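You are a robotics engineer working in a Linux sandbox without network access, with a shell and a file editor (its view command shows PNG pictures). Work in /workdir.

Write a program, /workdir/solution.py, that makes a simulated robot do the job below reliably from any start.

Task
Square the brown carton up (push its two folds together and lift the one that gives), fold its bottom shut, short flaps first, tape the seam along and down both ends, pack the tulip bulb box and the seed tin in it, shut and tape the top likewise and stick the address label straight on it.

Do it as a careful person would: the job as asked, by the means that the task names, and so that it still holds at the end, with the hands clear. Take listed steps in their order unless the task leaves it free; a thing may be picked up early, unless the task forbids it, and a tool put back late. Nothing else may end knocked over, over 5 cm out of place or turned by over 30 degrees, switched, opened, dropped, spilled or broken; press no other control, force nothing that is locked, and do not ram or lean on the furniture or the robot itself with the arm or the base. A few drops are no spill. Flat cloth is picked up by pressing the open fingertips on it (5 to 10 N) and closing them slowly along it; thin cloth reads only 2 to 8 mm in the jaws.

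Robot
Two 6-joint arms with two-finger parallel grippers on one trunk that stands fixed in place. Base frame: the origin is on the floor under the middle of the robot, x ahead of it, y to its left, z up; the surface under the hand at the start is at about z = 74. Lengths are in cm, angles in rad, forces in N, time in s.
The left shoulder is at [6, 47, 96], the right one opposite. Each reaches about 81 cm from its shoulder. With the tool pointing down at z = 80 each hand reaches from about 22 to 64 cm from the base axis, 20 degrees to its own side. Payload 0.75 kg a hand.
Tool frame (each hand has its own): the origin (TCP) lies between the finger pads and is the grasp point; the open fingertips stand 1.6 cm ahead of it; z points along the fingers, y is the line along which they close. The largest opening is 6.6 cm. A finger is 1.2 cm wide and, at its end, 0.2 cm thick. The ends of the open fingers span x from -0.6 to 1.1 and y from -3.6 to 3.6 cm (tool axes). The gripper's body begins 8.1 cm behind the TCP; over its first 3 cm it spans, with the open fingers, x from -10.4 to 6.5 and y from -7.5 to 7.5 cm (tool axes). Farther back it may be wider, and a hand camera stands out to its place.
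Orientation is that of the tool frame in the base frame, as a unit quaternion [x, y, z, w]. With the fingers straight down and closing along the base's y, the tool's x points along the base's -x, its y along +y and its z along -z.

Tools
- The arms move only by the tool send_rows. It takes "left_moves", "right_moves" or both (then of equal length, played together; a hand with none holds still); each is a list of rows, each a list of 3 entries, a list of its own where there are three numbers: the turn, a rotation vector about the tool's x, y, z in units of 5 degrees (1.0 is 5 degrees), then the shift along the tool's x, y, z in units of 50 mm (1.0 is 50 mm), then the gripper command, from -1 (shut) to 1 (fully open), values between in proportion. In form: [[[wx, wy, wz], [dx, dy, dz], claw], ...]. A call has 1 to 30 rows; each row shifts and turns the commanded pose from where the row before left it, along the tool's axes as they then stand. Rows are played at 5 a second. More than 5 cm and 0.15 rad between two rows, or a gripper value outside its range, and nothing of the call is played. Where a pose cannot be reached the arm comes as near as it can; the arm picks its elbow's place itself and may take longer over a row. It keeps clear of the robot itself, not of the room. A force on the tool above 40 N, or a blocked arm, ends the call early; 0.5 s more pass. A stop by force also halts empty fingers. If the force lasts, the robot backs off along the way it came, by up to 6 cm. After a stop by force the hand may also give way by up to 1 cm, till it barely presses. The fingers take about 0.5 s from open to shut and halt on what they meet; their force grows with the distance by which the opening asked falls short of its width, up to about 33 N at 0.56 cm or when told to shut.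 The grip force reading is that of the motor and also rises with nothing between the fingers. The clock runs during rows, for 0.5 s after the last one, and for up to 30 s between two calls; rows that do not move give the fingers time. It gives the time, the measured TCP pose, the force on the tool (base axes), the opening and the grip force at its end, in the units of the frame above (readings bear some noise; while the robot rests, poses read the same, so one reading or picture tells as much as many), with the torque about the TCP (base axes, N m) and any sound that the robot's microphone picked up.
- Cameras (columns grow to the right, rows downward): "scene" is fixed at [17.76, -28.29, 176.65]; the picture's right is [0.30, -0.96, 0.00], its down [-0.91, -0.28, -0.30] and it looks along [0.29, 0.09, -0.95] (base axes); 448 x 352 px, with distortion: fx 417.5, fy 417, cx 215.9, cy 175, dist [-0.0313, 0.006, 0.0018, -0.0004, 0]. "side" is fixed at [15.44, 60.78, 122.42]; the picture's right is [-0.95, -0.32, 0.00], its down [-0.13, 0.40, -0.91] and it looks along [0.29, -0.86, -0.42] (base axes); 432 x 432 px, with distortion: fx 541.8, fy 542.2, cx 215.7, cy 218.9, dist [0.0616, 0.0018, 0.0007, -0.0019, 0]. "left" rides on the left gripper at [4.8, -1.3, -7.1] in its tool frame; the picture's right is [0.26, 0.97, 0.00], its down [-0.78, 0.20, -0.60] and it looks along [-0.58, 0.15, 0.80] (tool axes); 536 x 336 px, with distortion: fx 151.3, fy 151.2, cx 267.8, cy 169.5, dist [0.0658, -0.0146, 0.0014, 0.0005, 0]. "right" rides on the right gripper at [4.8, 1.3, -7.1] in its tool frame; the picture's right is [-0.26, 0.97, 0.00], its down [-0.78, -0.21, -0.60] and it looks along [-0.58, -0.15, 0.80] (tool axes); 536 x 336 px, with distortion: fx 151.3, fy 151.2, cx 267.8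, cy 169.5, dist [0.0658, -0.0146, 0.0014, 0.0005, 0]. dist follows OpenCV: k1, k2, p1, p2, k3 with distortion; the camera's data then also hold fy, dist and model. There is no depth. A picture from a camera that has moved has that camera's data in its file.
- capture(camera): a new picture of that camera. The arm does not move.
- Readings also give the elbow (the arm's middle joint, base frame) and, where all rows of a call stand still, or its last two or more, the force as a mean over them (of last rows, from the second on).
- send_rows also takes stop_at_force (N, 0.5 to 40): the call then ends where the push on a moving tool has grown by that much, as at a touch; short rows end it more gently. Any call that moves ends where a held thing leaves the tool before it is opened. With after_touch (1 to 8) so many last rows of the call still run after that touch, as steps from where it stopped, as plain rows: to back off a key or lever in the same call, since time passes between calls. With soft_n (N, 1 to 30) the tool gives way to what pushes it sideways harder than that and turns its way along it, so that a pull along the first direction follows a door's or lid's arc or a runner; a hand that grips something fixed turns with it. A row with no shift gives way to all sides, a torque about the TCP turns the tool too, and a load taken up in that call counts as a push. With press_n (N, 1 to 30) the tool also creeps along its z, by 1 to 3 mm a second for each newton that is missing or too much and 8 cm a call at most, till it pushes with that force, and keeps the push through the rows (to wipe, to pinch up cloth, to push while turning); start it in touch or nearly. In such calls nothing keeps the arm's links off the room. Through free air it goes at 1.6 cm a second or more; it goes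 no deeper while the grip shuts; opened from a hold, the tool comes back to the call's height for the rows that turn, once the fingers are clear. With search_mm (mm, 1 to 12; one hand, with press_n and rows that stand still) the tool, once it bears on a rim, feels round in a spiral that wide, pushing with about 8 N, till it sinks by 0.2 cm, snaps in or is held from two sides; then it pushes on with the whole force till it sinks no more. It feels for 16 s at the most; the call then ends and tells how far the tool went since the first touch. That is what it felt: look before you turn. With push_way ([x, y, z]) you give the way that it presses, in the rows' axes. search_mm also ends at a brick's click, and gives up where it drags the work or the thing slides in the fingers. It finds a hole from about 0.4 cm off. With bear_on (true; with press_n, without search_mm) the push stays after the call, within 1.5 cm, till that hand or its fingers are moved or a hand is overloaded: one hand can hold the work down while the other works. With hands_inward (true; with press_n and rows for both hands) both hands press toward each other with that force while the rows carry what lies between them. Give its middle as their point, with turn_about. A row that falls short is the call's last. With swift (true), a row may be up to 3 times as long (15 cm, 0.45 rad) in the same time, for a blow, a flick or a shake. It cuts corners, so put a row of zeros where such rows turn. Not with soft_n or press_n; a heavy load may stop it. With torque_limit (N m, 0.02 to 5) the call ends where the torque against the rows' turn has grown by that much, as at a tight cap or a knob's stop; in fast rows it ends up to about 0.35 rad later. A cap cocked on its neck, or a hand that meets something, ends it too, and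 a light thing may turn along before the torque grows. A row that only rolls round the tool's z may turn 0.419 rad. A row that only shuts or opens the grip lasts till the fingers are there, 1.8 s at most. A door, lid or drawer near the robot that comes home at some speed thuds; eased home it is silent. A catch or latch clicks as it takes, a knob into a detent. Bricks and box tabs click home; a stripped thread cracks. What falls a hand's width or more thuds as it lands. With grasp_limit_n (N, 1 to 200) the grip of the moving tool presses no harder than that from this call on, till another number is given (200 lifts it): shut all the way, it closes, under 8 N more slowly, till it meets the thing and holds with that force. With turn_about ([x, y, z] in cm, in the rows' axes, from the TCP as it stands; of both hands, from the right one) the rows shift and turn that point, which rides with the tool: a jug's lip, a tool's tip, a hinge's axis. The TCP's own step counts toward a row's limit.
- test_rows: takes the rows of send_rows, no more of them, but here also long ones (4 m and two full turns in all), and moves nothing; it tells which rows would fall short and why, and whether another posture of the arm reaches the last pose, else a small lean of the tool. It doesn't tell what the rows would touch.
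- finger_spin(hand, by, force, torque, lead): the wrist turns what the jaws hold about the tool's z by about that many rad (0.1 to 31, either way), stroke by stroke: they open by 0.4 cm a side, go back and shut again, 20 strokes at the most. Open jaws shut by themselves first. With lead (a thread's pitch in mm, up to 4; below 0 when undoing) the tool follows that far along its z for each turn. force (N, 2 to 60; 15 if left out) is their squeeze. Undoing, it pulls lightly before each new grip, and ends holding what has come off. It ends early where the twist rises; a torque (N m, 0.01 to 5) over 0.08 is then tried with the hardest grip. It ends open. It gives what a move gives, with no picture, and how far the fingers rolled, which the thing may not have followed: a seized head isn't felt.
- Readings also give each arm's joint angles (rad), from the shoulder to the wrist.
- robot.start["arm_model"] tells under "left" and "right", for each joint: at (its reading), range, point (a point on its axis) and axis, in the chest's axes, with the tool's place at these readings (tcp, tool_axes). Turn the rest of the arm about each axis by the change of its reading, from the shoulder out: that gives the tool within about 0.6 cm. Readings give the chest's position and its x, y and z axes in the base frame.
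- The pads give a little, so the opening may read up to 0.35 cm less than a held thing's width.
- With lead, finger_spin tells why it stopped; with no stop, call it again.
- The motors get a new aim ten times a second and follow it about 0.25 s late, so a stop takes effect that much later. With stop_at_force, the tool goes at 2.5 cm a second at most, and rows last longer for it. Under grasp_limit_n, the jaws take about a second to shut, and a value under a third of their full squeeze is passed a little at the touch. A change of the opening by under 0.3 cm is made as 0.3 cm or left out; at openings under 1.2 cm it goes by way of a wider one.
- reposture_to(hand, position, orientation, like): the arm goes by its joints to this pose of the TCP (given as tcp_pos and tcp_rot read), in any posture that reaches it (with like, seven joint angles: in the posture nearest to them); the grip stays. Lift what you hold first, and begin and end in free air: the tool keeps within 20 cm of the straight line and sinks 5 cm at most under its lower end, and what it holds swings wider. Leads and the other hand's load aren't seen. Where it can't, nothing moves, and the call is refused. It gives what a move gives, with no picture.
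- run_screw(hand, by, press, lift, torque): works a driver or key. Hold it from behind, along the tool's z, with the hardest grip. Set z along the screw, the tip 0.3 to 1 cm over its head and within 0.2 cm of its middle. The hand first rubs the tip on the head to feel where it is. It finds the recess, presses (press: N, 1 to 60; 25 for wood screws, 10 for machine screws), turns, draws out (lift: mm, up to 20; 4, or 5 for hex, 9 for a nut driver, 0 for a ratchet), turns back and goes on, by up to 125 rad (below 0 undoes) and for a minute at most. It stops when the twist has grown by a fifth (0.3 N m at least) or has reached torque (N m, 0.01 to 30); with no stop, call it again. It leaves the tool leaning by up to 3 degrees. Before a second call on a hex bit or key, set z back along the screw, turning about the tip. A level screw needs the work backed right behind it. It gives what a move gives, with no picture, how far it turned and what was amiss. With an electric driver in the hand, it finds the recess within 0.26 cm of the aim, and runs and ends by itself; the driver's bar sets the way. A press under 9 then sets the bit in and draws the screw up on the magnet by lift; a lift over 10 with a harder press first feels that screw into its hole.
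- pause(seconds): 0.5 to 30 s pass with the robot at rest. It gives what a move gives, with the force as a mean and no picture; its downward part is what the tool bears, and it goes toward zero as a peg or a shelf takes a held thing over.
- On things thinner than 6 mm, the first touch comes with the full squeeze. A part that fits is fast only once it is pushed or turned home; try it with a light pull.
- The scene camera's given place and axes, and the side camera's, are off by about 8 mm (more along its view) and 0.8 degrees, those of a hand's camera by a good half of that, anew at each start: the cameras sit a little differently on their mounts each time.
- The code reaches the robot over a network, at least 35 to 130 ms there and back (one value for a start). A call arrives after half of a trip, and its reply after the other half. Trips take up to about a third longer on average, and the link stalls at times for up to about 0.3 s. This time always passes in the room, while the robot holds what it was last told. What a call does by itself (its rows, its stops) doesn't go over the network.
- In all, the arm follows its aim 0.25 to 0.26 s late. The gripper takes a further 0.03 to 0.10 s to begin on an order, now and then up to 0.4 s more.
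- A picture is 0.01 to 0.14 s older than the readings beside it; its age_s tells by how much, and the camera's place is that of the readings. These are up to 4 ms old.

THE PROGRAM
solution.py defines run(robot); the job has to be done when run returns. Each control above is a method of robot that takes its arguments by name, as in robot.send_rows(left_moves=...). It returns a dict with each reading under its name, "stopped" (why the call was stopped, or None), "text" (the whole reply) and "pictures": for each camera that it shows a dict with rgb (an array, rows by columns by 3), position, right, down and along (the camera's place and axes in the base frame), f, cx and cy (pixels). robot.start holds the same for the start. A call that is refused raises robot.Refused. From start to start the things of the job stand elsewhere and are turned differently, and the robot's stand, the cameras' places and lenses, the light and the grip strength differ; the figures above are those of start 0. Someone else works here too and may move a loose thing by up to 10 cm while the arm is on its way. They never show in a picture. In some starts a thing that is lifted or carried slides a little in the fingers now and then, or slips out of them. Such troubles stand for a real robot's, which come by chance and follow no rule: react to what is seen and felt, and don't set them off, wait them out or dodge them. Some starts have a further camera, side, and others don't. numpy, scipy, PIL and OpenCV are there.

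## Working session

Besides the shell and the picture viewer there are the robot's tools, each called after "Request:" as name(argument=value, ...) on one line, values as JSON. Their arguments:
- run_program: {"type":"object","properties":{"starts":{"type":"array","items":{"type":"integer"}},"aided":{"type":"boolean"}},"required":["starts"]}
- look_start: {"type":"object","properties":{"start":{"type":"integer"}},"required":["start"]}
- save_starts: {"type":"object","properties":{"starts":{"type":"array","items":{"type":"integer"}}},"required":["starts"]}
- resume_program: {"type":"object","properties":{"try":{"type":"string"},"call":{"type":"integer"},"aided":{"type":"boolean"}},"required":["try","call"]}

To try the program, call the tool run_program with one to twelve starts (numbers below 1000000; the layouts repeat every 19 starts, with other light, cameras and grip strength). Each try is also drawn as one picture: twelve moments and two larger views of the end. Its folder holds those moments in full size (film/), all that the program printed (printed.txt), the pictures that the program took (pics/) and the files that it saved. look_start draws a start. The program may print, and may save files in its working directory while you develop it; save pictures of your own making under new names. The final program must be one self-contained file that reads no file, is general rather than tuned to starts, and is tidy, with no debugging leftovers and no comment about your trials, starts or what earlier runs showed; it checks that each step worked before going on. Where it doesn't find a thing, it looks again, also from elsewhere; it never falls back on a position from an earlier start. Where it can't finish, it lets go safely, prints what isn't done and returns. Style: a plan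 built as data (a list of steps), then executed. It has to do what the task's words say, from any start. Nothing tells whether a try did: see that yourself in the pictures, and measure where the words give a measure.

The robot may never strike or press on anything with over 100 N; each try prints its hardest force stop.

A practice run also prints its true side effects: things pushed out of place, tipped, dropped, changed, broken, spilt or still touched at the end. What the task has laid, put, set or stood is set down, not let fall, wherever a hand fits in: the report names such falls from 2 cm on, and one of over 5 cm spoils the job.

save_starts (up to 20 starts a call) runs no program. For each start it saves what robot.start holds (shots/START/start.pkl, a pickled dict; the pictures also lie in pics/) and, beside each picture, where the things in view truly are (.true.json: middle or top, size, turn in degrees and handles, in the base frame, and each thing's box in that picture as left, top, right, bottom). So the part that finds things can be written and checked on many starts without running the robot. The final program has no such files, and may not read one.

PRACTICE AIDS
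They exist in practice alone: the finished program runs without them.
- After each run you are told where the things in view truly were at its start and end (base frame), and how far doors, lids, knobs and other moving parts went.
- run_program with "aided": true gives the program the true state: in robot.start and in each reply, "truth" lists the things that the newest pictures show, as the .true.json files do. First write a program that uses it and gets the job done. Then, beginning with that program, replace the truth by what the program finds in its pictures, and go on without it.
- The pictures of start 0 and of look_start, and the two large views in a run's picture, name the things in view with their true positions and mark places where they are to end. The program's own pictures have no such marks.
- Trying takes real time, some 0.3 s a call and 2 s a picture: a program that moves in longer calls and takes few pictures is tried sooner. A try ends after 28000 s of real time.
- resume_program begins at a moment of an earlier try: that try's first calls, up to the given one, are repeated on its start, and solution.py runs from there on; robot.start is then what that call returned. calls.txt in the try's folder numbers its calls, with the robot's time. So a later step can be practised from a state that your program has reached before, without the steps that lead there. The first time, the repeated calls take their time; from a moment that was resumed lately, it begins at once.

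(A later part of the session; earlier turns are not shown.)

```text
truly, parts that move: brown carton left wall turns from 90 (shut) to 0 (open) degrees: 2 at the start, 2 to 135 on the way, 89.3 at the end; brown carton left top flap turns from 90 (shut) to 0 (open) degrees: 0 at the start, 0 to 0.1 on the way, 0.1 at the end; brown carton left bottom flap turns from 90 (shut) to 0 (open) degrees: 0 at the start, 0 to 96.5 on the way, 74.3 at the end; brown carton front top flap turns from 90 (shut) to 0 (open) degrees: 0 at the start, -5.3 to 19.6 on the way, -2.8 at the end; brown carton front bottom flap turns from 90 (shut) to 0 (open) degrees: 0 at the start, 0 to 16.3 on the way, 3.5 at the end; brown carton back wall turns from 90 (shut) to 0 (open) degrees: 178 at the start, 45 to 178 on the way, 90.5 at the end; brown carton back top flap turns from 90 (shut) to 0 (open) degrees: 0 at the start, -18.7 to 10.3 on the way, 1.7 at the end; brown carton back bottom flap turns from 90 (shut) to 0 (open) degrees: 0 at the start, -7.1 to 36.8 on the way, 12.3 at the end
Trouble with 'push the folds together and lift one': the fold did not give
Trouble with 'fold the bottom's near long flap': stopped in row 4 (left hand): the arm was blocked (hand on something outside); the commanded pose is now the measured one
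Trouble with 'fold the bottom's short flaps': the standing carton is not to be seen
GAVE UP at 8

start 30: the program ran to its end; ended at 441 s after 282 calls; force stops 0; side effects: order carton back bottom is still touched; order carton front bottom is still touched; picture: runs/102_start30/film.png
truly, at the start (base frame, cm): brown carton middle [35.0, -27.0, 74.2], turned -90.0 degrees; tulip bulb box middle [38.7, -7.2, 77.5], turned -97.0 degrees; brown carton inside top [30.5, -27.0, 81.8], turned -90.0 degrees; seed tin middle [28.4, -9.9, 77.7], turned 46.0 degrees; address label middle [49.0, -3.5, 81.5], turned -90.0 degrees; brown carton back wall middle [35.0, -42.0, 75.1], turned to 178.0 degrees (shut 90.0, open 0.0); brown carton right wall middle [35.0, -45.0, 74.4], turned to 2.0 degrees (shut 90.0, open 0.0); brown carton back top flap middle [43.9, -42.0, 75.1], turned to 0.0 degrees (shut 90.0, open 0.0); brown carton right top flap middle [43.5, -45.0, 74.4], turned to -0.0 degrees (shut 90.0, open 0.0); brown carton left bottom flap middle [26.5, -24.0, 74.8], turned to 0.0 degrees (shut 90.0, open 0.0); brown carton back bottom flap middle [26.1, -42.0, 75.1], turned to 0.0 degrees (shut 90.0, open 0.0); brown carton left wall middle [35.0, -24.0, 74.8], turned to 2.0 degrees (shut 90.0, open 0.0); brown carton right bottom flap middle [26.5, -45.0, 74.4], turned to -0.0 degrees (shut 90.0, open 0.0); label feeder middle [51.6, -3.5, 77.7], turned -90.0 degrees; red tape gun middle [38.9, -65.1, 76.9], turned 10.0 degrees; brown carton front bottom flap middle [26.1, -27.0, 74.2], turned to 0.0 degrees (shut 90.0, open 0.0)
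truly, at the end (base frame, cm): brown carton middle [27.2, -16.4, 86.6], turned -66.0 degrees; tulip bulb box middle [51.6, 15.8, 77.5], turned -97.0 degrees; brown carton inside top [34.3, -13.3, 91.1], turned -66.0 degrees; seed tin middle [43.5, 20.2, 77.7], turned 47.0 degrees; address label middle [49.0, -3.5, 81.5], turned -90.0 degrees; brown carton right bottom flap middle [37.2, -19.8, 91.3], turned to 90.0 degrees (shut 90.0, open 0.0); brown carton back bottom flap middle [38.0, -12.2, 91.7], turned to 90.3 degrees (shut 90.0, open 0.0); brown carton front bottom flap middle [30.7, -14.8, 91.7], turned to 90.3 degrees (shut 90.0, open 0.0); brown carton right wall middle [38.7, -23.3, 86.6], turned to 88.0 degrees (shut 90.0, open 0.0); brown carton back wall middle [41.5, -10.7, 86.6], turned to 92.0 degrees (shut 90.0, open 0.0); brown carton left bottom flap middle [31.5, -7.3, 91.3], turned to 90.0 degrees (shut 90.0, open 0.0); brown carton right top flap middle [38.7, -23.3, 78.2], turned to -0.0 degrees (shut 90.0, open 0.0); brown carton left wall middle [30.1, -3.7, 86.6], turned to 88.0 degrees (shut 90.0, open 0.0); brown carton front top flap middle [27.4, -16.3, 77.8], turned to 3.0 degrees (shut 90.0, open 0.0); brown carton back top flap middle [41.6, -10.6, 77.8], turned to -1.4 degrees (shut 90.0, open 0.0); brown carton left top flap middle [30.2, -3.8, 78.2], turned to 1.2 degrees (shut 90.0, open 0.0)
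truly, parts that move: brown carton back wall turns from 90 (shut) to 0 (open) degrees: 178 at the start, 45 to 178 on the way, 92 at the end; brown carton right wall turns from 90 (shut) to 0 (open) degrees: 2 at the start, 2 to 135 on the way, 88 at the end; brown carton back top flap turns from 90 (shut) to 0 (open) degrees: 0 at the start, -2.5 to 1.5 on the way, -1.4 at the end; brown carton right top flap turns from 90 (shut) to 0 (open) degrees: -0 at the start, -0 to -0 on the way, -0 at the end; brown carton left bottom flap turns from 90 (shut) to 0 (open) degrees: 0 at the start, 0 to 91.3 on the way, 90 at the end; brown carton back bottom flap turns from 90 (shut) to 0 (open) degrees: 0 at the start, -10.1 to 90.3 on the way, 90.3 at the end; brown carton left wall turns from 90 (shut) to 0 (open) degrees: 2 at the start, 2 to 135 on the way, 88 at the end; brown carton right bottom flap turns from 90 (shut) to 0 (open) degrees: -0 at the start, -0 to 133.9 on the way, 90 at the end
CRASH PicklingError("Can't pickle <function across_seam at 0x7f5aaca3ede0>: import of module '<run_path>' failed")

start 31: the program ran to its end; ended at 478 s after 273 calls; force stops 0; side effects: order carton back bottom is still touched; order carton front bottom is still touched; picture: runs/102_start31/film.png
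truly, at the start (base frame, cm): tulip bulb box middle [26.7, 6.6, 77.5], turned -68.0 degrees; brown carton inside top [41.6, -5.1, 81.8], turned -100.0 degrees; seed tin middle [24.9, 21.4, 77.7], turned -17.0 degrees; address label middle [45.7, 14.2, 81.5], turned -67.0 degrees; brown carton back bottom flap middle [34.6, -19.2, 75.1], turned to 0.0 degrees (shut 90.0, open 0.0); label feeder middle [48.0, 15.3, 77.7], turned -67.0 degrees; brown carton right bottom flap middle [34.5, -22.2, 74.4], turned to -0.0 degrees (shut 90.0, open 0.0); brown carton front bottom flap middle [37.2, -4.4, 74.2], turned to 0.0 degrees (shut 90.0, open 0.0); brown carton back wall middle [43.4, -20.7, 75.1], turned to 178.0 degrees (shut 90.0, open 0.0); brown carton left bottom flap middle [38.1, -1.5, 74.8], turned to 0.0 degrees (shut 90.0, open 0.0); brown carton right wall middle [42.9, -23.7, 74.4], turned to 2.0 degrees (shut 90.0, open 0.0); brown carton left wall middle [46.5, -2.9, 74.8], turned to 2.0 degrees (shut 90.0, open 0.0); brown carton back top flap middle [52.1, -22.2, 75.1], turned to 0.0 degrees (shut 90.0, open 0.0); brown carton right top flap middle [51.3, -25.1, 74.4], turned to -0.0 degrees (shut 90.0, open 0.0); brown carton front top flap middle [54.7, -7.4, 74.2], turned to 0.0 degrees (shut 90.0, open 0.0); brown carton left top flap middle [54.8, -4.4, 74.8], turned to 0.0 degrees (shut 90.0, open 0.0)
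truly, at the end (base frame, cm): brown carton middle [30.3, -16.2, 86.6], turned -60.0 degrees; tulip bulb box middle [38.7, 29.7, 77.5], turned -8.0 degrees; brown carton inside top [36.9, -12.4, 91.1], turned -60.0 degrees; seed tin middle [24.8, 27.8, 77.7], turned -16.0 degrees; address label middle [45.7, 14.2, 81.5], turned -67.0 degrees; brown carton right bottom flap middle [40.6, -18.5, 91.3], turned to 90.0 degrees (shut 90.0, open 0.0); brown carton back bottom flap middle [40.5, -10.8, 91.7], turned to 90.3 degrees (shut 90.0, open 0.0); brown carton front bottom flap middle [33.6, -14.3, 91.7], turned to 90.3 degrees (shut 90.0, open 0.0); brown carton right wall middle [42.4, -21.8, 86.6], turned to 88.2 degrees (shut 90.0, open 0.0); brown carton back wall middle [43.8, -8.9, 86.6], turned to 91.8 degrees (shut 90.0, open 0.0); brown carton left bottom flap middle [33.5, -6.7, 91.3], turned to 90.0 degrees (shut 90.0, open 0.0); brown carton right top flap middle [42.4, -21.8, 78.2], turned to 0.0 degrees (shut 90.0, open 0.0); brown carton left wall middle [31.7, -3.3, 86.6], turned to 88.2 degrees (shut 90.0, open 0.0); brown carton front top flap middle [30.4, -16.1, 77.8], turned to 2.3 degrees (shut 90.0, open 0.0); brown carton back top flap middle [43.8, -8.9, 77.8], turned to -0.2 degrees (shut 90.0, open 0.0); brown carton left top flap middle [31.7, -3.3, 78.2], turned to 0.2 degrees (shut 90.0, open 0.0)
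truly, parts that move: brown carton back bottom flap turns from 90 (shut) to 0 (open) degrees: 0 at the start, -7.1 to 90.4 on the way, 90.3 at the end; brown carton right bottom flap turns from 90 (shut) to 0 (open) degrees: -0 at the start, -0 to 131 on the way, 90 at the end; brown carton front bottom flap turns from 90 (shut) to 0 (open) degrees: 0 at the start, 0 to 90.3 on the way, 90.3 at the end; brown carton back wall turns from 90 (shut) to 0 (open) degrees: 178 at the start, 45 to 178 on the way, 91.8 at the end; brown carton left bottom flap turns from 90 (shut) to 0 (open) degrees: 0 at the start, 0 to 95.5 on the way, 90 at the end; brown carton right wall turns from 90 (shut) to 0 (open) degrees: 2 at the start, 2 to 135 on the way, 88.2 at the end; brown carton left wall turns from 90 (shut) to 0 (open) degrees: 2 at the start, 2 to 135 on the way, 88.2 at the end; brown carton back top flap turns from 90 (shut) to 0 (open) degrees: 0 at the start, -2.2 to 1.2 on the way, -0.2 at the end
Trouble with 'push the folds together and lift one': stopped in row 6 (right hand): the arm was blocked (hand on something outside); the commanded pose is now the measured one
CRASH PicklingError("Can't pickle <function across_seam at 0x7f6454adade0>: import of module '<run_path>' failed")

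start 32: the program ran to its end; ended at 344 s after 215 calls; force stops 2, the hardest at 41 N; side effects: none; picture: runs/102_start32/film.png
truly, at the start (base frame, cm): brown carton middle [30.0, -22.0, 74.2], turned -90.0 degrees; tulip bulb box middle [24.3, -0.1, 77.5], turned -107.0 degrees; brown carton inside top [25.5, -22.0, 81.8], turned -90.0 degrees; seed tin middle [35.9, 10.0, 77.7], turned -171.0 degrees; address label middle [44.0, 1.5, 81.5], turned -90.0 degrees; label feeder middle [46.6, 1.5, 77.7], turned -90.0 degrees; brown carton left top flap middle [38.5, -19.0, 74.8], turned to 0.0 degrees (shut 90.0, open 0.0); brown carton left wall middle [30.0, -19.0, 74.8], turned to 2.0 degrees (shut 90.0, open 0.0); brown carton back top flap middle [38.9, -37.0, 75.1], turned to 0.0 degrees (shut 90.0, open 0.0); brown carton back wall middle [30.0, -37.0, 75.1], turned to 178.0 degrees (shut 90.0, open 0.0); brown carton right top flap middle [38.5, -40.0, 74.4], turned to -0.0 degrees (shut 90.0, open 0.0); brown carton front top flap middle [38.9, -22.0, 74.2], turned to 0.0 degrees (shut 90.0, open 0.0); brown carton right wall middle [30.0, -40.0, 74.4], turned to 2.0 degrees (shut 90.0, open 0.0); brown carton left bottom flap middle [21.5, -19.0, 74.8], turned to 0.0 degrees (shut 90.0, open 0.0); brown carton back bottom flap middle [21.1, -37.0, 75.1], turned to 0.0 degrees (shut 90.0, open 0.0); brown carton front bottom flap middle [21.1, -22.0, 74.2], turned to 0.0 degrees (shut 90.0, open 0.0)
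truly, at the end (base frame, cm): brown carton middle [34.7, -20.2, 74.2], turned -72.0 degrees; tulip bulb box middle [45.9, 18.1, 77.5], turned -106.0 degrees; brown carton inside top [30.5, -21.6, 81.8], turned -72.0 degrees; seed tin middle [37.9, 26.0, 77.7], turned -172.0 degrees; address label middle [44.0, 1.5, 81.5], turned -90.0 degrees; red tape gun middle [33.9, -60.1, 76.9], turned 10.0 degrees; brown carton back bottom flap middle [29.5, -32.7, 85.5], turned to 0.0 degrees (shut 90.0, open 0.0); brown carton right bottom flap middle [31.6, -37.9, 79.7], turned to -0.0 degrees (shut 90.0, open 0.0); brown carton back wall middle [37.9, -30.0, 85.5], turned to 133.1 degrees (shut 90.0, open 0.0); brown carton right wall middle [39.6, -35.2, 79.7], turned to 46.9 degrees (shut 90.0, open 0.0)
truly, parts that move: brown carton left top flap turns from 90 (shut) to 0 (open) degrees: 0 at the start, 0 to 6.2 on the way, 1.5 at the end; brown carton left wall turns from 90 (shut) to 0 (open) degrees: 2 at the start, 2 to 100.5 on the way, 46.9 at the end; brown carton back top flap turns from 90 (shut) to 0 (open) degrees: 0 at the start, -0.3 to 0 on the way, -0.3 at the end; brown carton back wall turns from 90 (shut) to 0 (open) degrees: 178 at the start, 79.5 to 178 on the way, 133.1 at the end; brown carton right top flap turns from 90 (shut) to 0 (open) degrees: -0 at the start, -0 to -0 on the way, -0 at the end; brown carton front top flap turns from 90 (shut) to 0 (open) degrees: 0 at the start, 0 to 0.5 on the way, 0.5 at the end; brown carton right wall turns from 90 (shut) to 0 (open) degrees: 2 at the start, 2 to 100.5 on the way, 46.9 at the end; brown carton left bottom flap turns from 90 (shut) to 0 (open) degrees: 0 at the start, 0 to 0 on the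 way, 0 at the end
Trouble with 'slide the flat carton to where there is room': stopped in row 5 (right hand): the force on the tool passed its limit at 40 N (the readings are from after the stop); the commanded pose is now the measured one
Trouble with 'slide the flat carton to where there is room': the flat carton did not come along
Trouble with 'square the carton up': the carton is not square
Trouble with 'square the carton up': the left hand cannot work at [30. -6. 84.]
GAVE UP at 6

start 33: the program ran to its end; ended at 597 s after 376 calls; force stops 0; side effects: order carton back bottom is still touched; order carton front bottom is still touched; picture: runs/102_start33/film.png
truly, at the start (base frame, cm): brown carton middle [37.4, -27.1, 74.2], turned -61.0 degrees; tulip bulb box middle [37.4, -5.8, 77.5], turned 174.0 degrees; brown carton inside top [33.5, -29.3, 81.8], turned -61.0 degrees; seed tin middle [35.1, 8.0, 77.7], turned -84.0 degrees; address label middle [53.0, -3.2, 81.5], turned -120.0 degrees; brown carton back bottom flap middle [36.8, -44.5, 75.1], turned to 0.0 degrees (shut 90.0, open 0.0); brown carton right bottom flap middle [38.6, -47.0, 74.4], turned to -0.0 degrees (shut 90.0, open 0.0); brown carton front bottom flap middle [29.6, -31.4, 74.2], turned to 0.0 degrees (shut 90.0, open 0.0); brown carton back wall middle [44.6, -40.3, 75.1], turned to 178.0 degrees (shut 90.0, open 0.0); brown carton left bottom flap middle [28.5, -28.6, 74.8], turned to 0.0 degrees (shut 90.0, open 0.0); brown carton right wall middle [46.0, -42.9, 74.4], turned to 2.0 degrees (shut 90.0, open 0.0); brown carton left wall middle [35.9, -24.5, 74.8], turned to 2.0 degrees (shut 90.0, open 0.0); brown carton back top flap middle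 [52.4, -36.0, 75.1], turned to 0.0 degrees (shut 90.0, open 0.0); label feeder middle [55.2, -4.5, 77.7], turned -120.0 degrees; brown carton left top flap middle [43.4, -20.4, 74.8], turned to 0.0 degrees (shut 90.0, open 0.0); brown carton front top flap middle [45.2, -22.9, 74.2], turned to 0.0 degrees (shut 90.0, open 0.0)
truly, at the end (base frame, cm): brown carton middle [29.6, -15.7, 86.6], turned -58.0 degrees; tulip bulb box middle [51.6, 19.5, 77.5], turned 174.0 degrees; brown carton inside top [36.2, -11.7, 91.1], turned -58.0 degrees; seed tin middle [45.1, 11.8, 77.7], turned -84.0 degrees; address label middle [53.0, -3.2, 81.5], turned -120.0 degrees; brown carton right bottom flap middle [39.9, -17.6, 91.3], turned to 90.0 degrees (shut 90.0, open 0.0); brown carton back bottom flap middle [39.6, -9.8, 91.7], turned to 90.3 degrees (shut 90.0, open 0.0); brown carton front bottom flap middle [32.9, -13.7, 91.7], turned to 90.3 degrees (shut 90.0, open 0.0); brown carton right wall middle [41.9, -20.8, 86.6], turned to 88.9 degrees (shut 90.0, open 0.0); brown carton back wall middle [42.8, -7.8, 86.6], turned to 91.1 degrees (shut 90.0, open 0.0); brown carton left bottom flap middle [32.6, -6.0, 91.3], turned to 90.0 degrees (shut 90.0, open 0.0); brown carton right top flap middle [41.9, -20.8, 78.1], turned to 0.1 degrees (shut 90.0, open 0.0); brown carton left wall middle [30.6, -2.7, 86.6], turned to 88.9 degrees (shut 90.0, open 0.0); brown carton back top flap middle [42.8, -7.8, 77.8], turned to 0.2 degrees (shut 90.0, open 0.0); brown carton front top flap middle [29.8, -15.6, 77.8], turned to 3.3 degrees (shut 90.0, open 0.0); brown carton left top flap middle [30.6, -2.6, 78.1], turned to -0.4 degrees (shut 90.0, open 0.0)
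truly, parts that move: brown carton back bottom flap turns from 90 (shut) to 0 (open) degrees: 0 at the start, -14.6 to 90.5 on the way, 90.3 at the end; brown carton right bottom flap turns from 90 (shut) to 0 (open) degrees: -0 at the start, -0 to 131.9 on the way, 90 at the end; brown carton front bottom flap turns from 90 (shut) to 0 (open) degrees: 0 at the start, 0 to 90.3 on the way, 90.3 at the end; brown carton back wall turns from 90 (shut) to 0 (open) degrees: 178 at the start, 45 to 178 on the way, 91.1 at the end; brown carton left bottom flap turns from 90 (shut) to 0 (open) degrees: 0 at the start, 0 to 92.8 on the way, 90 at the end; brown carton right wall turns from 90 (shut) to 0 (open) degrees: 2 at the start, 2 to 135 on the way, 88.9 at the end; brown carton left wall turns from 90 (shut) to 0 (open) degrees: 2 at the start, 2 to 135 on the way, 88.9 at the end; brown carton back top flap turns from 90 (shut) to 0 (open) degrees: 0 at the start, -2.3 to 1.5 on the way, 0.2 at the end
Trouble with 'push the folds together and lift one': stopped in row 6 (right hand): the arm was blocked; the commanded pose is now the measured one
Trouble with 'push the folds together and lift one': stopped in row 6 (right hand): the arm was blocked; the commanded pose is now the measured one
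Trouble with 'push the folds together and lift one': stopped in row 4 (right hand): the arm was blocked; the commanded pose is now the measured one
CRASH PicklingError("Can't pickle <function across_seam at 0x7f3f8940ede0>: import of module '<run_path>' failed")

start 34: the program ran to its end; ended at 454 s after 267 calls; force stops 0; side effects: order carton back bottom is still touched; order carton front bottom is still touched; picture: runs/102_start34/film.png
truly, at the start (base frame, cm): tulip bulb box middle [43.5, 11.7, 77.5], turned 92.0 degrees; brown carton inside top [37.6, -9.8, 81.8], turned -109.0 degrees; seed tin middle [30.1, 19.5, 77.7], turned -98.0 degrees; address label middle [59.4, 8.2, 81.5], turned -101.0 degrees; brown carton left wall middle [42.8, -8.4, 74.8], turned to 2.0 degrees (shut 90.0, open 0.0); brown carton left bottom flap middle [34.8, -5.6, 74.8], turned to 0.0 degrees (shut 90.0, open 0.0); brown carton front bottom flap middle [33.4, -8.4, 74.2], turned to 0.0 degrees (shut 90.0, open 0.0); brown carton left top flap middle [50.8, -11.2, 74.8], turned to 0.0 degrees (shut 90.0, open 0.0); brown carton front top flap middle [50.2, -14.1, 74.2], turned to 0.0 degrees (shut 90.0, open 0.0); brown carton back wall middle [37.0, -25.4, 75.1], turned to 178.0 degrees (shut 90.0, open 0.0); brown carton back bottom flap middle [28.6, -22.5, 75.1], turned to 0.0 degrees (shut 90.0, open 0.0); brown carton back top flap middle [45.4, -28.3, 75.1], turned to 0.0 degrees (shut 90.0, open 0.0); brown carton right wall middle [36.0, -28.3, 74.4], turned to 2.0 degrees (shut 90.0, open 0.0); brown carton right bottom flap middle [27.9, -25.5, 74.4], turned to -0.0 degrees (shut 90.0, open 0.0); brown carton right top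 flap middle [44.0, -31.0, 74.4], turned to -0.0 degrees (shut 90.0, open 0.0); label feeder middle [61.9, 7.7, 77.7], turned -101.0 degrees
truly, at the end (base frame, cm): brown carton middle [30.6, -16.0, 86.6], turned -60.0 degrees; tulip bulb box middle [52.3, 32.0, 77.5], turned 92.0 degrees; brown carton inside top [37.2, -12.1, 91.1], turned -60.0 degrees; seed tin middle [30.0, 30.1, 77.7], turned -97.0 degrees; address label middle [59.4, 8.2, 81.5], turned -101.0 degrees; brown carton right bottom flap middle [40.6, -18.1, 91.3], turned to 90.0 degrees (shut 90.0, open 0.0); brown carton front bottom flap middle [33.9, -14.1, 91.7], turned to 89.6 degrees (shut 90.0, open 0.0); brown carton back bottom flap middle [40.6, -10.2, 91.7], turned to 90.3 degrees (shut 90.0, open 0.0); brown carton right wall middle [42.6, -21.4, 86.6], turned to 90.1 degrees (shut 90.0, open 0.0); brown carton back wall middle [43.9, -8.3, 86.6], turned to 89.9 degrees (shut 90.0, open 0.0); brown carton left bottom flap middle [33.8, -6.1, 91.3], turned to 90.0 degrees (shut 90.0, open 0.0); brown carton right top flap middle [42.5, -21.4, 78.2], turned to -0.0 degrees (shut 90.0, open 0.0); brown carton left wall middle [31.9, -2.8, 86.6], turned to 90.1 degrees (shut 90.0, open 0.0); brown carton front top flap middle [30.7, -15.9, 77.8], turned to 1.9 degrees (shut 90.0, open 0.0); brown carton back top flap middle [43.9, -8.2, 77.8], turned to -1.0 degrees (shut 90.0, open 0.0); brown carton left top flap middle [31.9, -2.8, 78.2], turned to 0.0 degrees (shut 90.0, open 0.0)
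truly, parts that move: brown carton left wall turns from 90 (shut) to 0 (open) degrees: 2 at the start, 2 to 135 on the way, 90.1 at the end; brown carton left bottom flap turns from 90 (shut) to 0 (open) degrees: 0 at the start, 0 to 93.9 on the way, 90 at the end; brown carton front bottom flap turns from 90 (shut) to 0 (open) degrees: 0 at the start, 0 to 90.3 on the way, 89.6 at the end; brown carton left top flap turns from 90 (shut) to 0 (open) degrees: 0 at the start, 0 to 0 on the way, 0 at the end; brown carton front top flap turns from 90 (shut) to 0 (open) degrees: 0 at the start, 0 to 3.8 on the way, 1.9 at the end; brown carton back wall turns from 90 (shut) to 0 (open) degrees: 178 at the start, 45 to 178 on the way, 89.9 at the end; brown carton back bottom flap turns from 90 (shut) to 0 (open) degrees: 0 at the start, -6.3 to 90.3 on the way, 90.3 at the end; brown carton back top flap turns from 90 (shut) to 0 (open) degrees: 0 at the start, -2.9 to 0.8 on the way, -1 at the end
CRASH PicklingError("Can't pickle <function across_seam at 0x7f5b23d86de0>: import of module '<run_path>' failed")

start 35: the program ran to its end; ended at 414 s after 245 calls; force stops 0; side effects: order carton back bottom is still touched; order carton front bottom is still touched; picture: runs/102_start35/film.png
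truly, at the start (base frame, cm): tulip bulb box middle [45.8, 0.5, 77.5], turned 90.0 degrees; brown carton inside top [40.5, -17.0, 81.8], turned -90.0 degrees; seed tin middle [51.2, 18.5, 77.7], turned 121.0 degrees; address label middle [59.0, 6.5, 81.5], turned -90.0 degrees; brown carton back bottom flap middle [36.1, -32.0, 75.1], turned to 0.0 degrees (shut 90.0, open 0.0); brown carton front bottom flap middle [36.1, -17.0, 74.2], turned to 0.0 degrees (shut 90.0, open 0.0); brown carton left bottom flap middle [36.5, -14.0, 74.8], turned to 0.0 degrees (shut 90.0, open 0.0); brown carton back wall middle [45.0, -32.0, 75.1], turned to 178.0 degrees (shut 90.0, open 0.0); brown carton left wall middle [45.0, -14.0, 74.8], turned to 2.0 degrees (shut 90.0, open 0.0); brown carton right bottom flap middle [36.5, -35.0, 74.4], turned to -0.0 degrees (shut 90.0, open 0.0); brown carton right wall middle [45.0, -35.0, 74.4], turned to 2.0 degrees (shut 90.0, open 0.0); brown carton left top flap middle [53.5, -14.0, 74.8], turned to 0.0 degrees (shut 90.0, open 0.0); brown carton back top flap middle [53.9, -32.0, 75.1], turned to 0.0 degrees (shut 90.0, open 0.0); brown carton front top flap middle [53.9, -17.0, 74.2], turned to 0.0 degrees (shut 90.0, open 0.0); brown carton right top flap middle [53.5, -35.0, 74.4], turned to -0.0 degrees (shut 90.0, open 0.0)
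truly, at the end (base frame, cm): brown carton middle [32.2, -16.6, 86.6], turned -57.0 degrees; tulip bulb box middle [42.0, 21.9, 77.5], turned 91.0 degrees; brown carton inside top [38.6, -12.4, 91.1], turned -57.0 degrees; seed tin middle [51.2, 18.5, 77.7], turned 121.0 degrees; address label middle [59.0, 6.5, 81.5], turned -90.0 degrees; brown carton right bottom flap middle [42.6, -18.4, 91.3], turned to 90.0 degrees (shut 90.0, open 0.0); brown carton back bottom flap middle [42.2, -10.9, 91.7], turned to 90.3 degrees (shut 90.0, open 0.0); brown carton front bottom flap middle [35.4, -14.5, 91.7], turned to 89.9 degrees (shut 90.0, open 0.0); brown carton right wall middle [44.5, -21.7, 86.6], turned to 87.6 degrees (shut 90.0, open 0.0); brown carton back wall middle [45.4, -8.8, 86.6], turned to 92.4 degrees (shut 90.0, open 0.0); brown carton left bottom flap middle [35.0, -7.0, 91.3], turned to 90.0 degrees (shut 90.0, open 0.0); brown carton right top flap middle [44.5, -21.7, 78.1], turned to -0.0 degrees (shut 90.0, open 0.0); brown carton left wall middle [33.1, -3.7, 86.6], turned to 87.6 degrees (shut 90.0, open 0.0); brown carton front top flap middle [32.3, -16.4, 77.8], turned to 2.9 degrees (shut 90.0, open 0.0); brown carton back top flap middle [45.5, -8.8, 77.8], turned to -1.2 degrees (shut 90.0, open 0.0); brown carton left top flap middle [33.1, -3.7, 78.2], turned to 0.0 degrees (shut 90.0, open 0.0)
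truly, parts that move: brown carton back bottom flap turns from 90 (shut) to 0 (open) degrees: 0 at the start, -7.9 to 90.3 on the way, 90.3 at the end; brown carton front bottom flap turns from 90 (shut) to 0 (open) degrees: 0 at the start, 0 to 90.3 on the way, 89.9 at the end; brown carton left bottom flap turns from 90 (shut) to 0 (open) degrees: 0 at the start, 0 to 92.8 on the way, 90 at the end; brown carton back wall turns from 90 (shut) to 0 (open) degrees: 178 at the start, 45 to 178 on the way, 92.4 at the end; brown carton left wall turns from 90 (shut) to 0 (open) degrees: 2 at the start, 2 to 135 on the way, 87.6 at the end; brown carton right bottom flap turns from 90 (shut) to 0 (open) degrees: -0 at the start, -0 to 131.3 on the way, 90 at the end; brown carton right wall turns from 90 (shut) to 0 (open) degrees: 2 at the start, 2 to 135 on the way, 87.6 at the end; brown carton left top flap turns from 90 (shut) to 0 (open) degrees: 0 at the start, 0 to 0 on the way, 0 at the end
CRASH PicklingError("Can't pickle <function across_seam at 0x7f905b14ede0>: import of module '<run_path>' failed")
```

```bash
cd /workdir && cat dev.py && wc -l src/* && cat e.py && cat mk.py && cat lg.sh
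```

```text
# ---------------- development harness (not part of the final program)
import warnings; warnings.simplefilter("ignore")
import os,pickle,base64,zlib,time,traceback,io
np.set_printoptions(suppress=True,precision=2,linewidth=200)
_print=print
MOCK=bool(os.environ.get('MOCK')); TRACE=set(); LOG=[]
def log(*a,end='\n'): LOG.append(' '.join(map(str,a))+end); MOCK and _print(*a,end=end)
def flush():
    if not MOCK: open('log.txt','w').write(''.join(LOG))
class Proxy:
    def __init__(s,robot,n=0): s.r=robot; s.n=n; s.start=robot.start; s.Refused=robot.Refused; s.truth={}; s.all={}; s.t=0; s.pics=0; s.note(robot.start)
    def note(s,r):
        if isinstance(r.get('truth'),list) and r['truth']: s.truth={t['name']:t for t in r['truth']}; s.all.update(s.truth)
        if 'left_tcp_pos' in r: s.last=r; s.t=r.get('t',0)
    def __getattr__(s,k):
        if k.startswith('__') or k=='r': raise AttributeError(k)
        def f(**kw):
            s.n+=1
            try: r=getattr(s.r,k)(**kw)
            except s.Refused as e: log('  REFUSED',s.n,k,kw.get('hand'),np.round(s.last[kw['hand']+'_joint angles'],2) if 'hand' in kw else '',np.round(kw.get('like',0),2),e); raise
            s.note(r); s.pics+=k=='capture'
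            ex=[l[:200] for l in r.get('text','').split('\n') if l.strip() and 'stops so far' not in l and not l.startswith(('t:','left_','right_','left joints','right joints','chest ','truth','picture'))] if k!='capture' else []
            if ex and not MOCK: log('  [',s.n,ex,']') if 'heard' not in ex[0] or len(ex)>1 else log(ex[0][7:].upper(),end=' ')
            return r
        return f
    def __getstate__(s): return {'n':s.n,'all':s.all,'last':{k:v for k,v in s.last.items() if k!='pictures'}}
Eyes.__getstate__=lambda s:{**s.__dict__,'latest':{}}
class _P(pickle.Pickler):
    def persistent_id(s,o):
        if isinstance(o,type) and globals().get(o.__name__) is o and o.__module__==__name__: return o.__name__
class _U(pickle.Unpickler):
    def persistent_load(s,n): return globals()[n]
def ck(job,name):
    if not MOCK: f=io.BytesIO(); _P(f).dump(job); open(f'ck_{name}.bin','wb').write(zlib.compress(f.getvalue()))
    log(f'== {name} call {job.rig.robot.n} t {job.rig.robot.t:.0f}'); flush()
def restore(robot):
    job=_U(io.BytesIO(zlib.decompress(base64.b64decode(SAVED)))).load(); old=job.rig.robot.__dict__
    if MOCK: robot.load(old['last'],old['all'],{h:a.sent for h,a in job.rig.arms.items()})
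    job.rig.robot=Proxy(robot,old['n']); job.rig.robot.all={**old['all'],**job.rig.robot.all}; job.rig.robot.last=old['last']; job.rig.heard=''; job.__dict__.setdefault('holding',False); job.places.setdefault('gun',job.gun); [a.__dict__.setdefault('unsure',False) for a in job.rig.arms.values()]; return job
def show(job,*hands,tag=''):
    for h in hands:
        a=job.rig.arms[h]; p,t=a.pose,a.target
        log(f' {tag}{h[0]} tip',tip_of(t).round(1),'err',(tip_of(p)-tip_of(t)).round(2),deg(rotvec(p.R@t.R.T)).round(1),'F',a.force.round(0),'w',a.width)
def tbox(T):
    T={k[13:]:v for k,v in T.items() if k.startswith('brown carton')}
    ax=lambda **S:unit(sum(s*vec(*T[n.replace('_',' ')]['axis']) for n,s in S.items() if n.replace('_',' ') in T))
    a=ax(left_wall=-1,right_wall=-1,back_wall=-1)
    e=ax(front_bottom_flap=-1,back_bottom_flap=1,front_top_flap=1,back_top_flap=-1)
    u=ax(left_bottom_flap=1,right_bottom_flap=-1,left_top_flap=-1,right_top_flap=1)
    c=np.mean([vec(*T[n]['centre'])+d for n,d in (('left wall',10.68*e),('right wall',-10.68*e),('back wall',-7.68*u),('',7.68*u)) if n in T],0)
    e=unit(e-a*(a@e)); return c,np.column_stack([e,a,np.cross(e,a)]),deg(np.arccos(e@u))
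def describe(T):
    s=' '.join(f"{n[13:].replace(' wall','W').replace(' bottom flap','B').replace(' top flap','T')}={t['now']:.0f}" for n,t in sorted(T.items()) if "now" in t and (abs(t["now"])>2.5 or "wall" in n) and n[13:] not in ("back wall","right wall"))
    try: c,R,th=tbox(T); s+=f" c={c.round(1)} yaw={wrap(azimuth(R[:,0])+90,180)-90:.0f} ez={R[2,0]:.2f} a={R[:,1].round(2)}"
    except Exception: pass
    return s
def state(job,*cams,tag=''):
    r=job.rig.robot; T={}
    for c in cams or ('scene',): r.truth={}; r.capture(camera=c); T.update(r.truth)
    r.truth=T; log('   ',tag,describe(T)); return T
def gun_pose(job,cam='right'):
    r=job.rig.robot
    if cam: r.capture(camera=cam)
    g=r.all['red tape gun']; P=job.rig.right.pose; h=vec(*g['handles'][0]); d=vec(*g['centre'])-h
    w=unit(np.cross(d,P.R[:,1])); u=turn(w,-deg(np.arctan2(1.8,9.35)))@unit(d); G=np.column_stack([u,np.cross(w,u),w]); return Pose(P.R.T@(h-P.p),P.R.T@G)
pl=lambda p:f"({p.p[0]:.1f},{p.p[1]:.1f},{p.yaw:.0f})"
def report(job,name,place,extras,match,picture):
    r=job.rig.robot; T=r.truth; s=f"   see {name} {pl(place) if place else ''} {np.round(extras,1) if len(extras) else ''} m={match:.2f} #{r.n}"
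    try:
        if name=='held': h=gun_pose(job,None); s+=f" true {deg(np.arctan2(h.R[0,0],h.R[2,0])):.1f} {(h.R.T@h.p).round(1)} roller err {(held_pose(*extras).p+held_pose(*extras).R@ROLLER-h.p-h.R@ROLLER).round(1)}"
        elif 'carton' in name:
            s+=' | '+describe(T); w=T['brown carton']
            if name[0]=='l': s+=f" front err {(place.at(LONG)-w['centre'])[:2].round(1)} {wrap(place.yaw-w['yaw'],90):.1f}"
            else: l=place.local(vec(*w['centre'])); s+=f" wall {l.round(1)} {wrap(place.yaw-w['yaw'],180):.1f}"
        else:
            t=T[{'label':'address label','tape gun':'red tape gun'}.get(name,name)]; c=t['handles'][0] if name=='tape gun' else t['centre']
            s+=f" err {(place.p-c)[:2].round(1)} {wrap(place.yaw-t['yaw'],90):.0f}"
    except Exception as e: pass
    log(s)
Job.report=report
def trace(job,k,*a):
    arm=job.rig.right; box=job.box; r=job.rig.robot
    if k=='step':
        if a[0]>FIRST: ck(job,str(a[0])); globals()['FIRST']=a[0]
        log('##',a[0],PLAN[a[0]].what)
        if MOCK: r.r.step=a[0]
        return
    if k=='places': log('   places',{n:pl(p) for n,p in job.places.items()},'from',pl(job.flat),'leaflet',[(pl(b.place),b.half.round()) for b in job.leaflet[:1]]); return
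    if k in('misfit','floor','az','pinch'): log('  ',k,*[np.round(x,1 if k!='misfit' else 0) for x in a]); return
    if MOCK: return
    if k=='hands': show(job,*HANDS); return
    aided=bool(r.all) and k in TRACE
    if k=='roller':
        f=lambda P:box.local(P.p+P.R@arm.lever).round(1); s=''
        if aided: h=gun_pose(job); P=arm.pose; G=box.R.T@P.R@h.R; s=f"true {box.local(P.p+P.R@(h.p+h.R@ROLLER)).round(1)} lean {deg(np.arctan2(G[0,0],-G[2,0])):.0f}"
        log('  ',f(arm.target),f(arm.pose),(box.R.T@arm.force).round(),arm.width,s,'Mz',round(-100*arm.pose.R[:,2]@r.last['right_moment']))
        if 'slide' in TRACE:
            L=job.rig.left; r.truth={}; r.capture(camera='scene'); T=r.truth; s=''
            try: c,R,th=tbox(T); s=f"box {box.local(c).round(1)} yaw {wrap(azimuth(R[:,0])-box.yaw,180):.0f} ez {R[2,0]:.2f} "+' '.join(f"{n[13]}{n.split()[-2][0].upper()}{t['now']:.0f}" for n,t in sorted(T.items()) if 'flap' in n and 'now' in t)
            except Exception: pass
            log('        L',box.local(tip_of(L.pose)).round(1),(box.R.T@L.force).round(),s)
            job.rolls=getattr(job,'rolls',0)+1
            if job.rolls==globals().get('ROLLS'): raise KeyError('enough')
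        return
    if k=='item': show(job,'left')
    if not aided: return
    if k in('box','tube'): show(job,*HANDS); state(job,'scene')
    if k=='label': r.capture(camera='scene'); l=r.all['address label']; log('   label',box.local(vec(*l['centre'])).round(1),round(wrap(l['yaw']+90-box.yaw)),l['tilt'],l['foot_top_z'])
    if k=='item': r.capture(camera='left'); t=r.all[a[0].name]; log('    item',t['centre'],t['yaw'],t['tilt'],box and box.local(vec(*t['centre'])).round(1))
    if k=='gun': r.capture(camera='right'); g=r.all['red tape gun']; log('  gun',g['handles'][0],g['yaw'],g['tilt'],g['foot_top_z']); show(job,'right')
Job.trace=trace

def go(robot,first=0,last=99,job=None):
    global print
    job=job or (restore(robot) if 'SAVED' in globals() else Job(Proxy(robot))); globals()['JOB']=job
    if MOCK: robot.job=job
    def print(*a): log(*a); MOCK or _print(*a)
    try:
        globals()['FIRST']=first
        n=carry_out(job,PLAN[:last],first)
        if n<len(PLAN[:last]): print('GAVE UP at',n)
        else: ck(job,str(n))
    except Exception as e:
        if MOCK: raise
        print('CRASH',repr(e)[:200]); log(traceback.format_exc())
    flush(); return job
DATA=[]
def _note(s,r,hands,o=Rig.note):
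    if not MOCK and not r['stopped']:
        for h in hands:
            a=s.arms[h]; q=np.delete(r[h+'_joint angles'],2)*JOINT_SIGN[h]; c=inverse(h,a.sent,q)
            if c is not None: DATA.append(np.r_[FIRST,s.robot.n,h=='right',q,c,a.goal,r[h+'_ft_force'],r[h+'_moment'],a.push,a.lever,a.weight*a.centre])
    return o(s,r,hands)
Rig.note=_note
_flush=flush
def flush():
    _flush()
    if not MOCK: np.save('data.npy',np.array(DATA))
   214 src/10_geometry.py
   256 src/20_rig.py
   253 src/30_camera.py
    91 src/35_fit.py
   105 src/40_things.py
   165 src/45_job.py
   198 src/55_square.py
   148 src/60_close.py
   191 src/65_tape.py
   157 src/70_pack.py
    72 src/75_label.py
   204 src/80_plan.py
   249 src/85_steps.py
  2303 total
TRACE={'tube','box','gun','label','roller'}
def run(robot):
    go(robot)
# mk.py EXP [N... | RUN:CK] : build solution.py from src/*.py + dev.py + EXP; dry-run it
import sys,glob,base64,subprocess,os
s=''.join(open(f).read() for f in sorted(glob.glob('src/[0-8]*.py')))+open('dev.py').read(); a=sys.argv[2:]
if a and ':' in a[0]:
    r,c=a[0].split(':'); d=(glob.glob(f'runs/{r}') or glob.glob(f'runs/{int(r):03d}_*'))[0]
    s+=f"SAVED={base64.b64encode(open(f'{d}/ck_{c}.bin','rb').read())!r}\n"
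    print(os.path.basename(d),[l for l in open(d+'/log.txt') if f'== {c} ' in l][-1:]); a=[str(int(d.split('start')[-1])%19)]
open('solution.py','w').write(s+open(sys.argv[1]).read())
if a: subprocess.run(['python3','mock2.py',*a])
#!/bin/bash
# lg.sh RUNDIR first [last] : log of steps first..last
awk -v a="$2" -v b="${3:-99}" '/## [0-9]+ /{match($0,/## [0-9]+/); n=substr($0,RSTART+3,RLENGTH-3)+0} n>=a&&n<=b' runs/$1*/log.txt | sed 's/brown carton//; s/  */ /g; s/; the commanded pose.*//' | awk '$0!=p{print}{p=$0}' | cut -c1-${W:-190}
```

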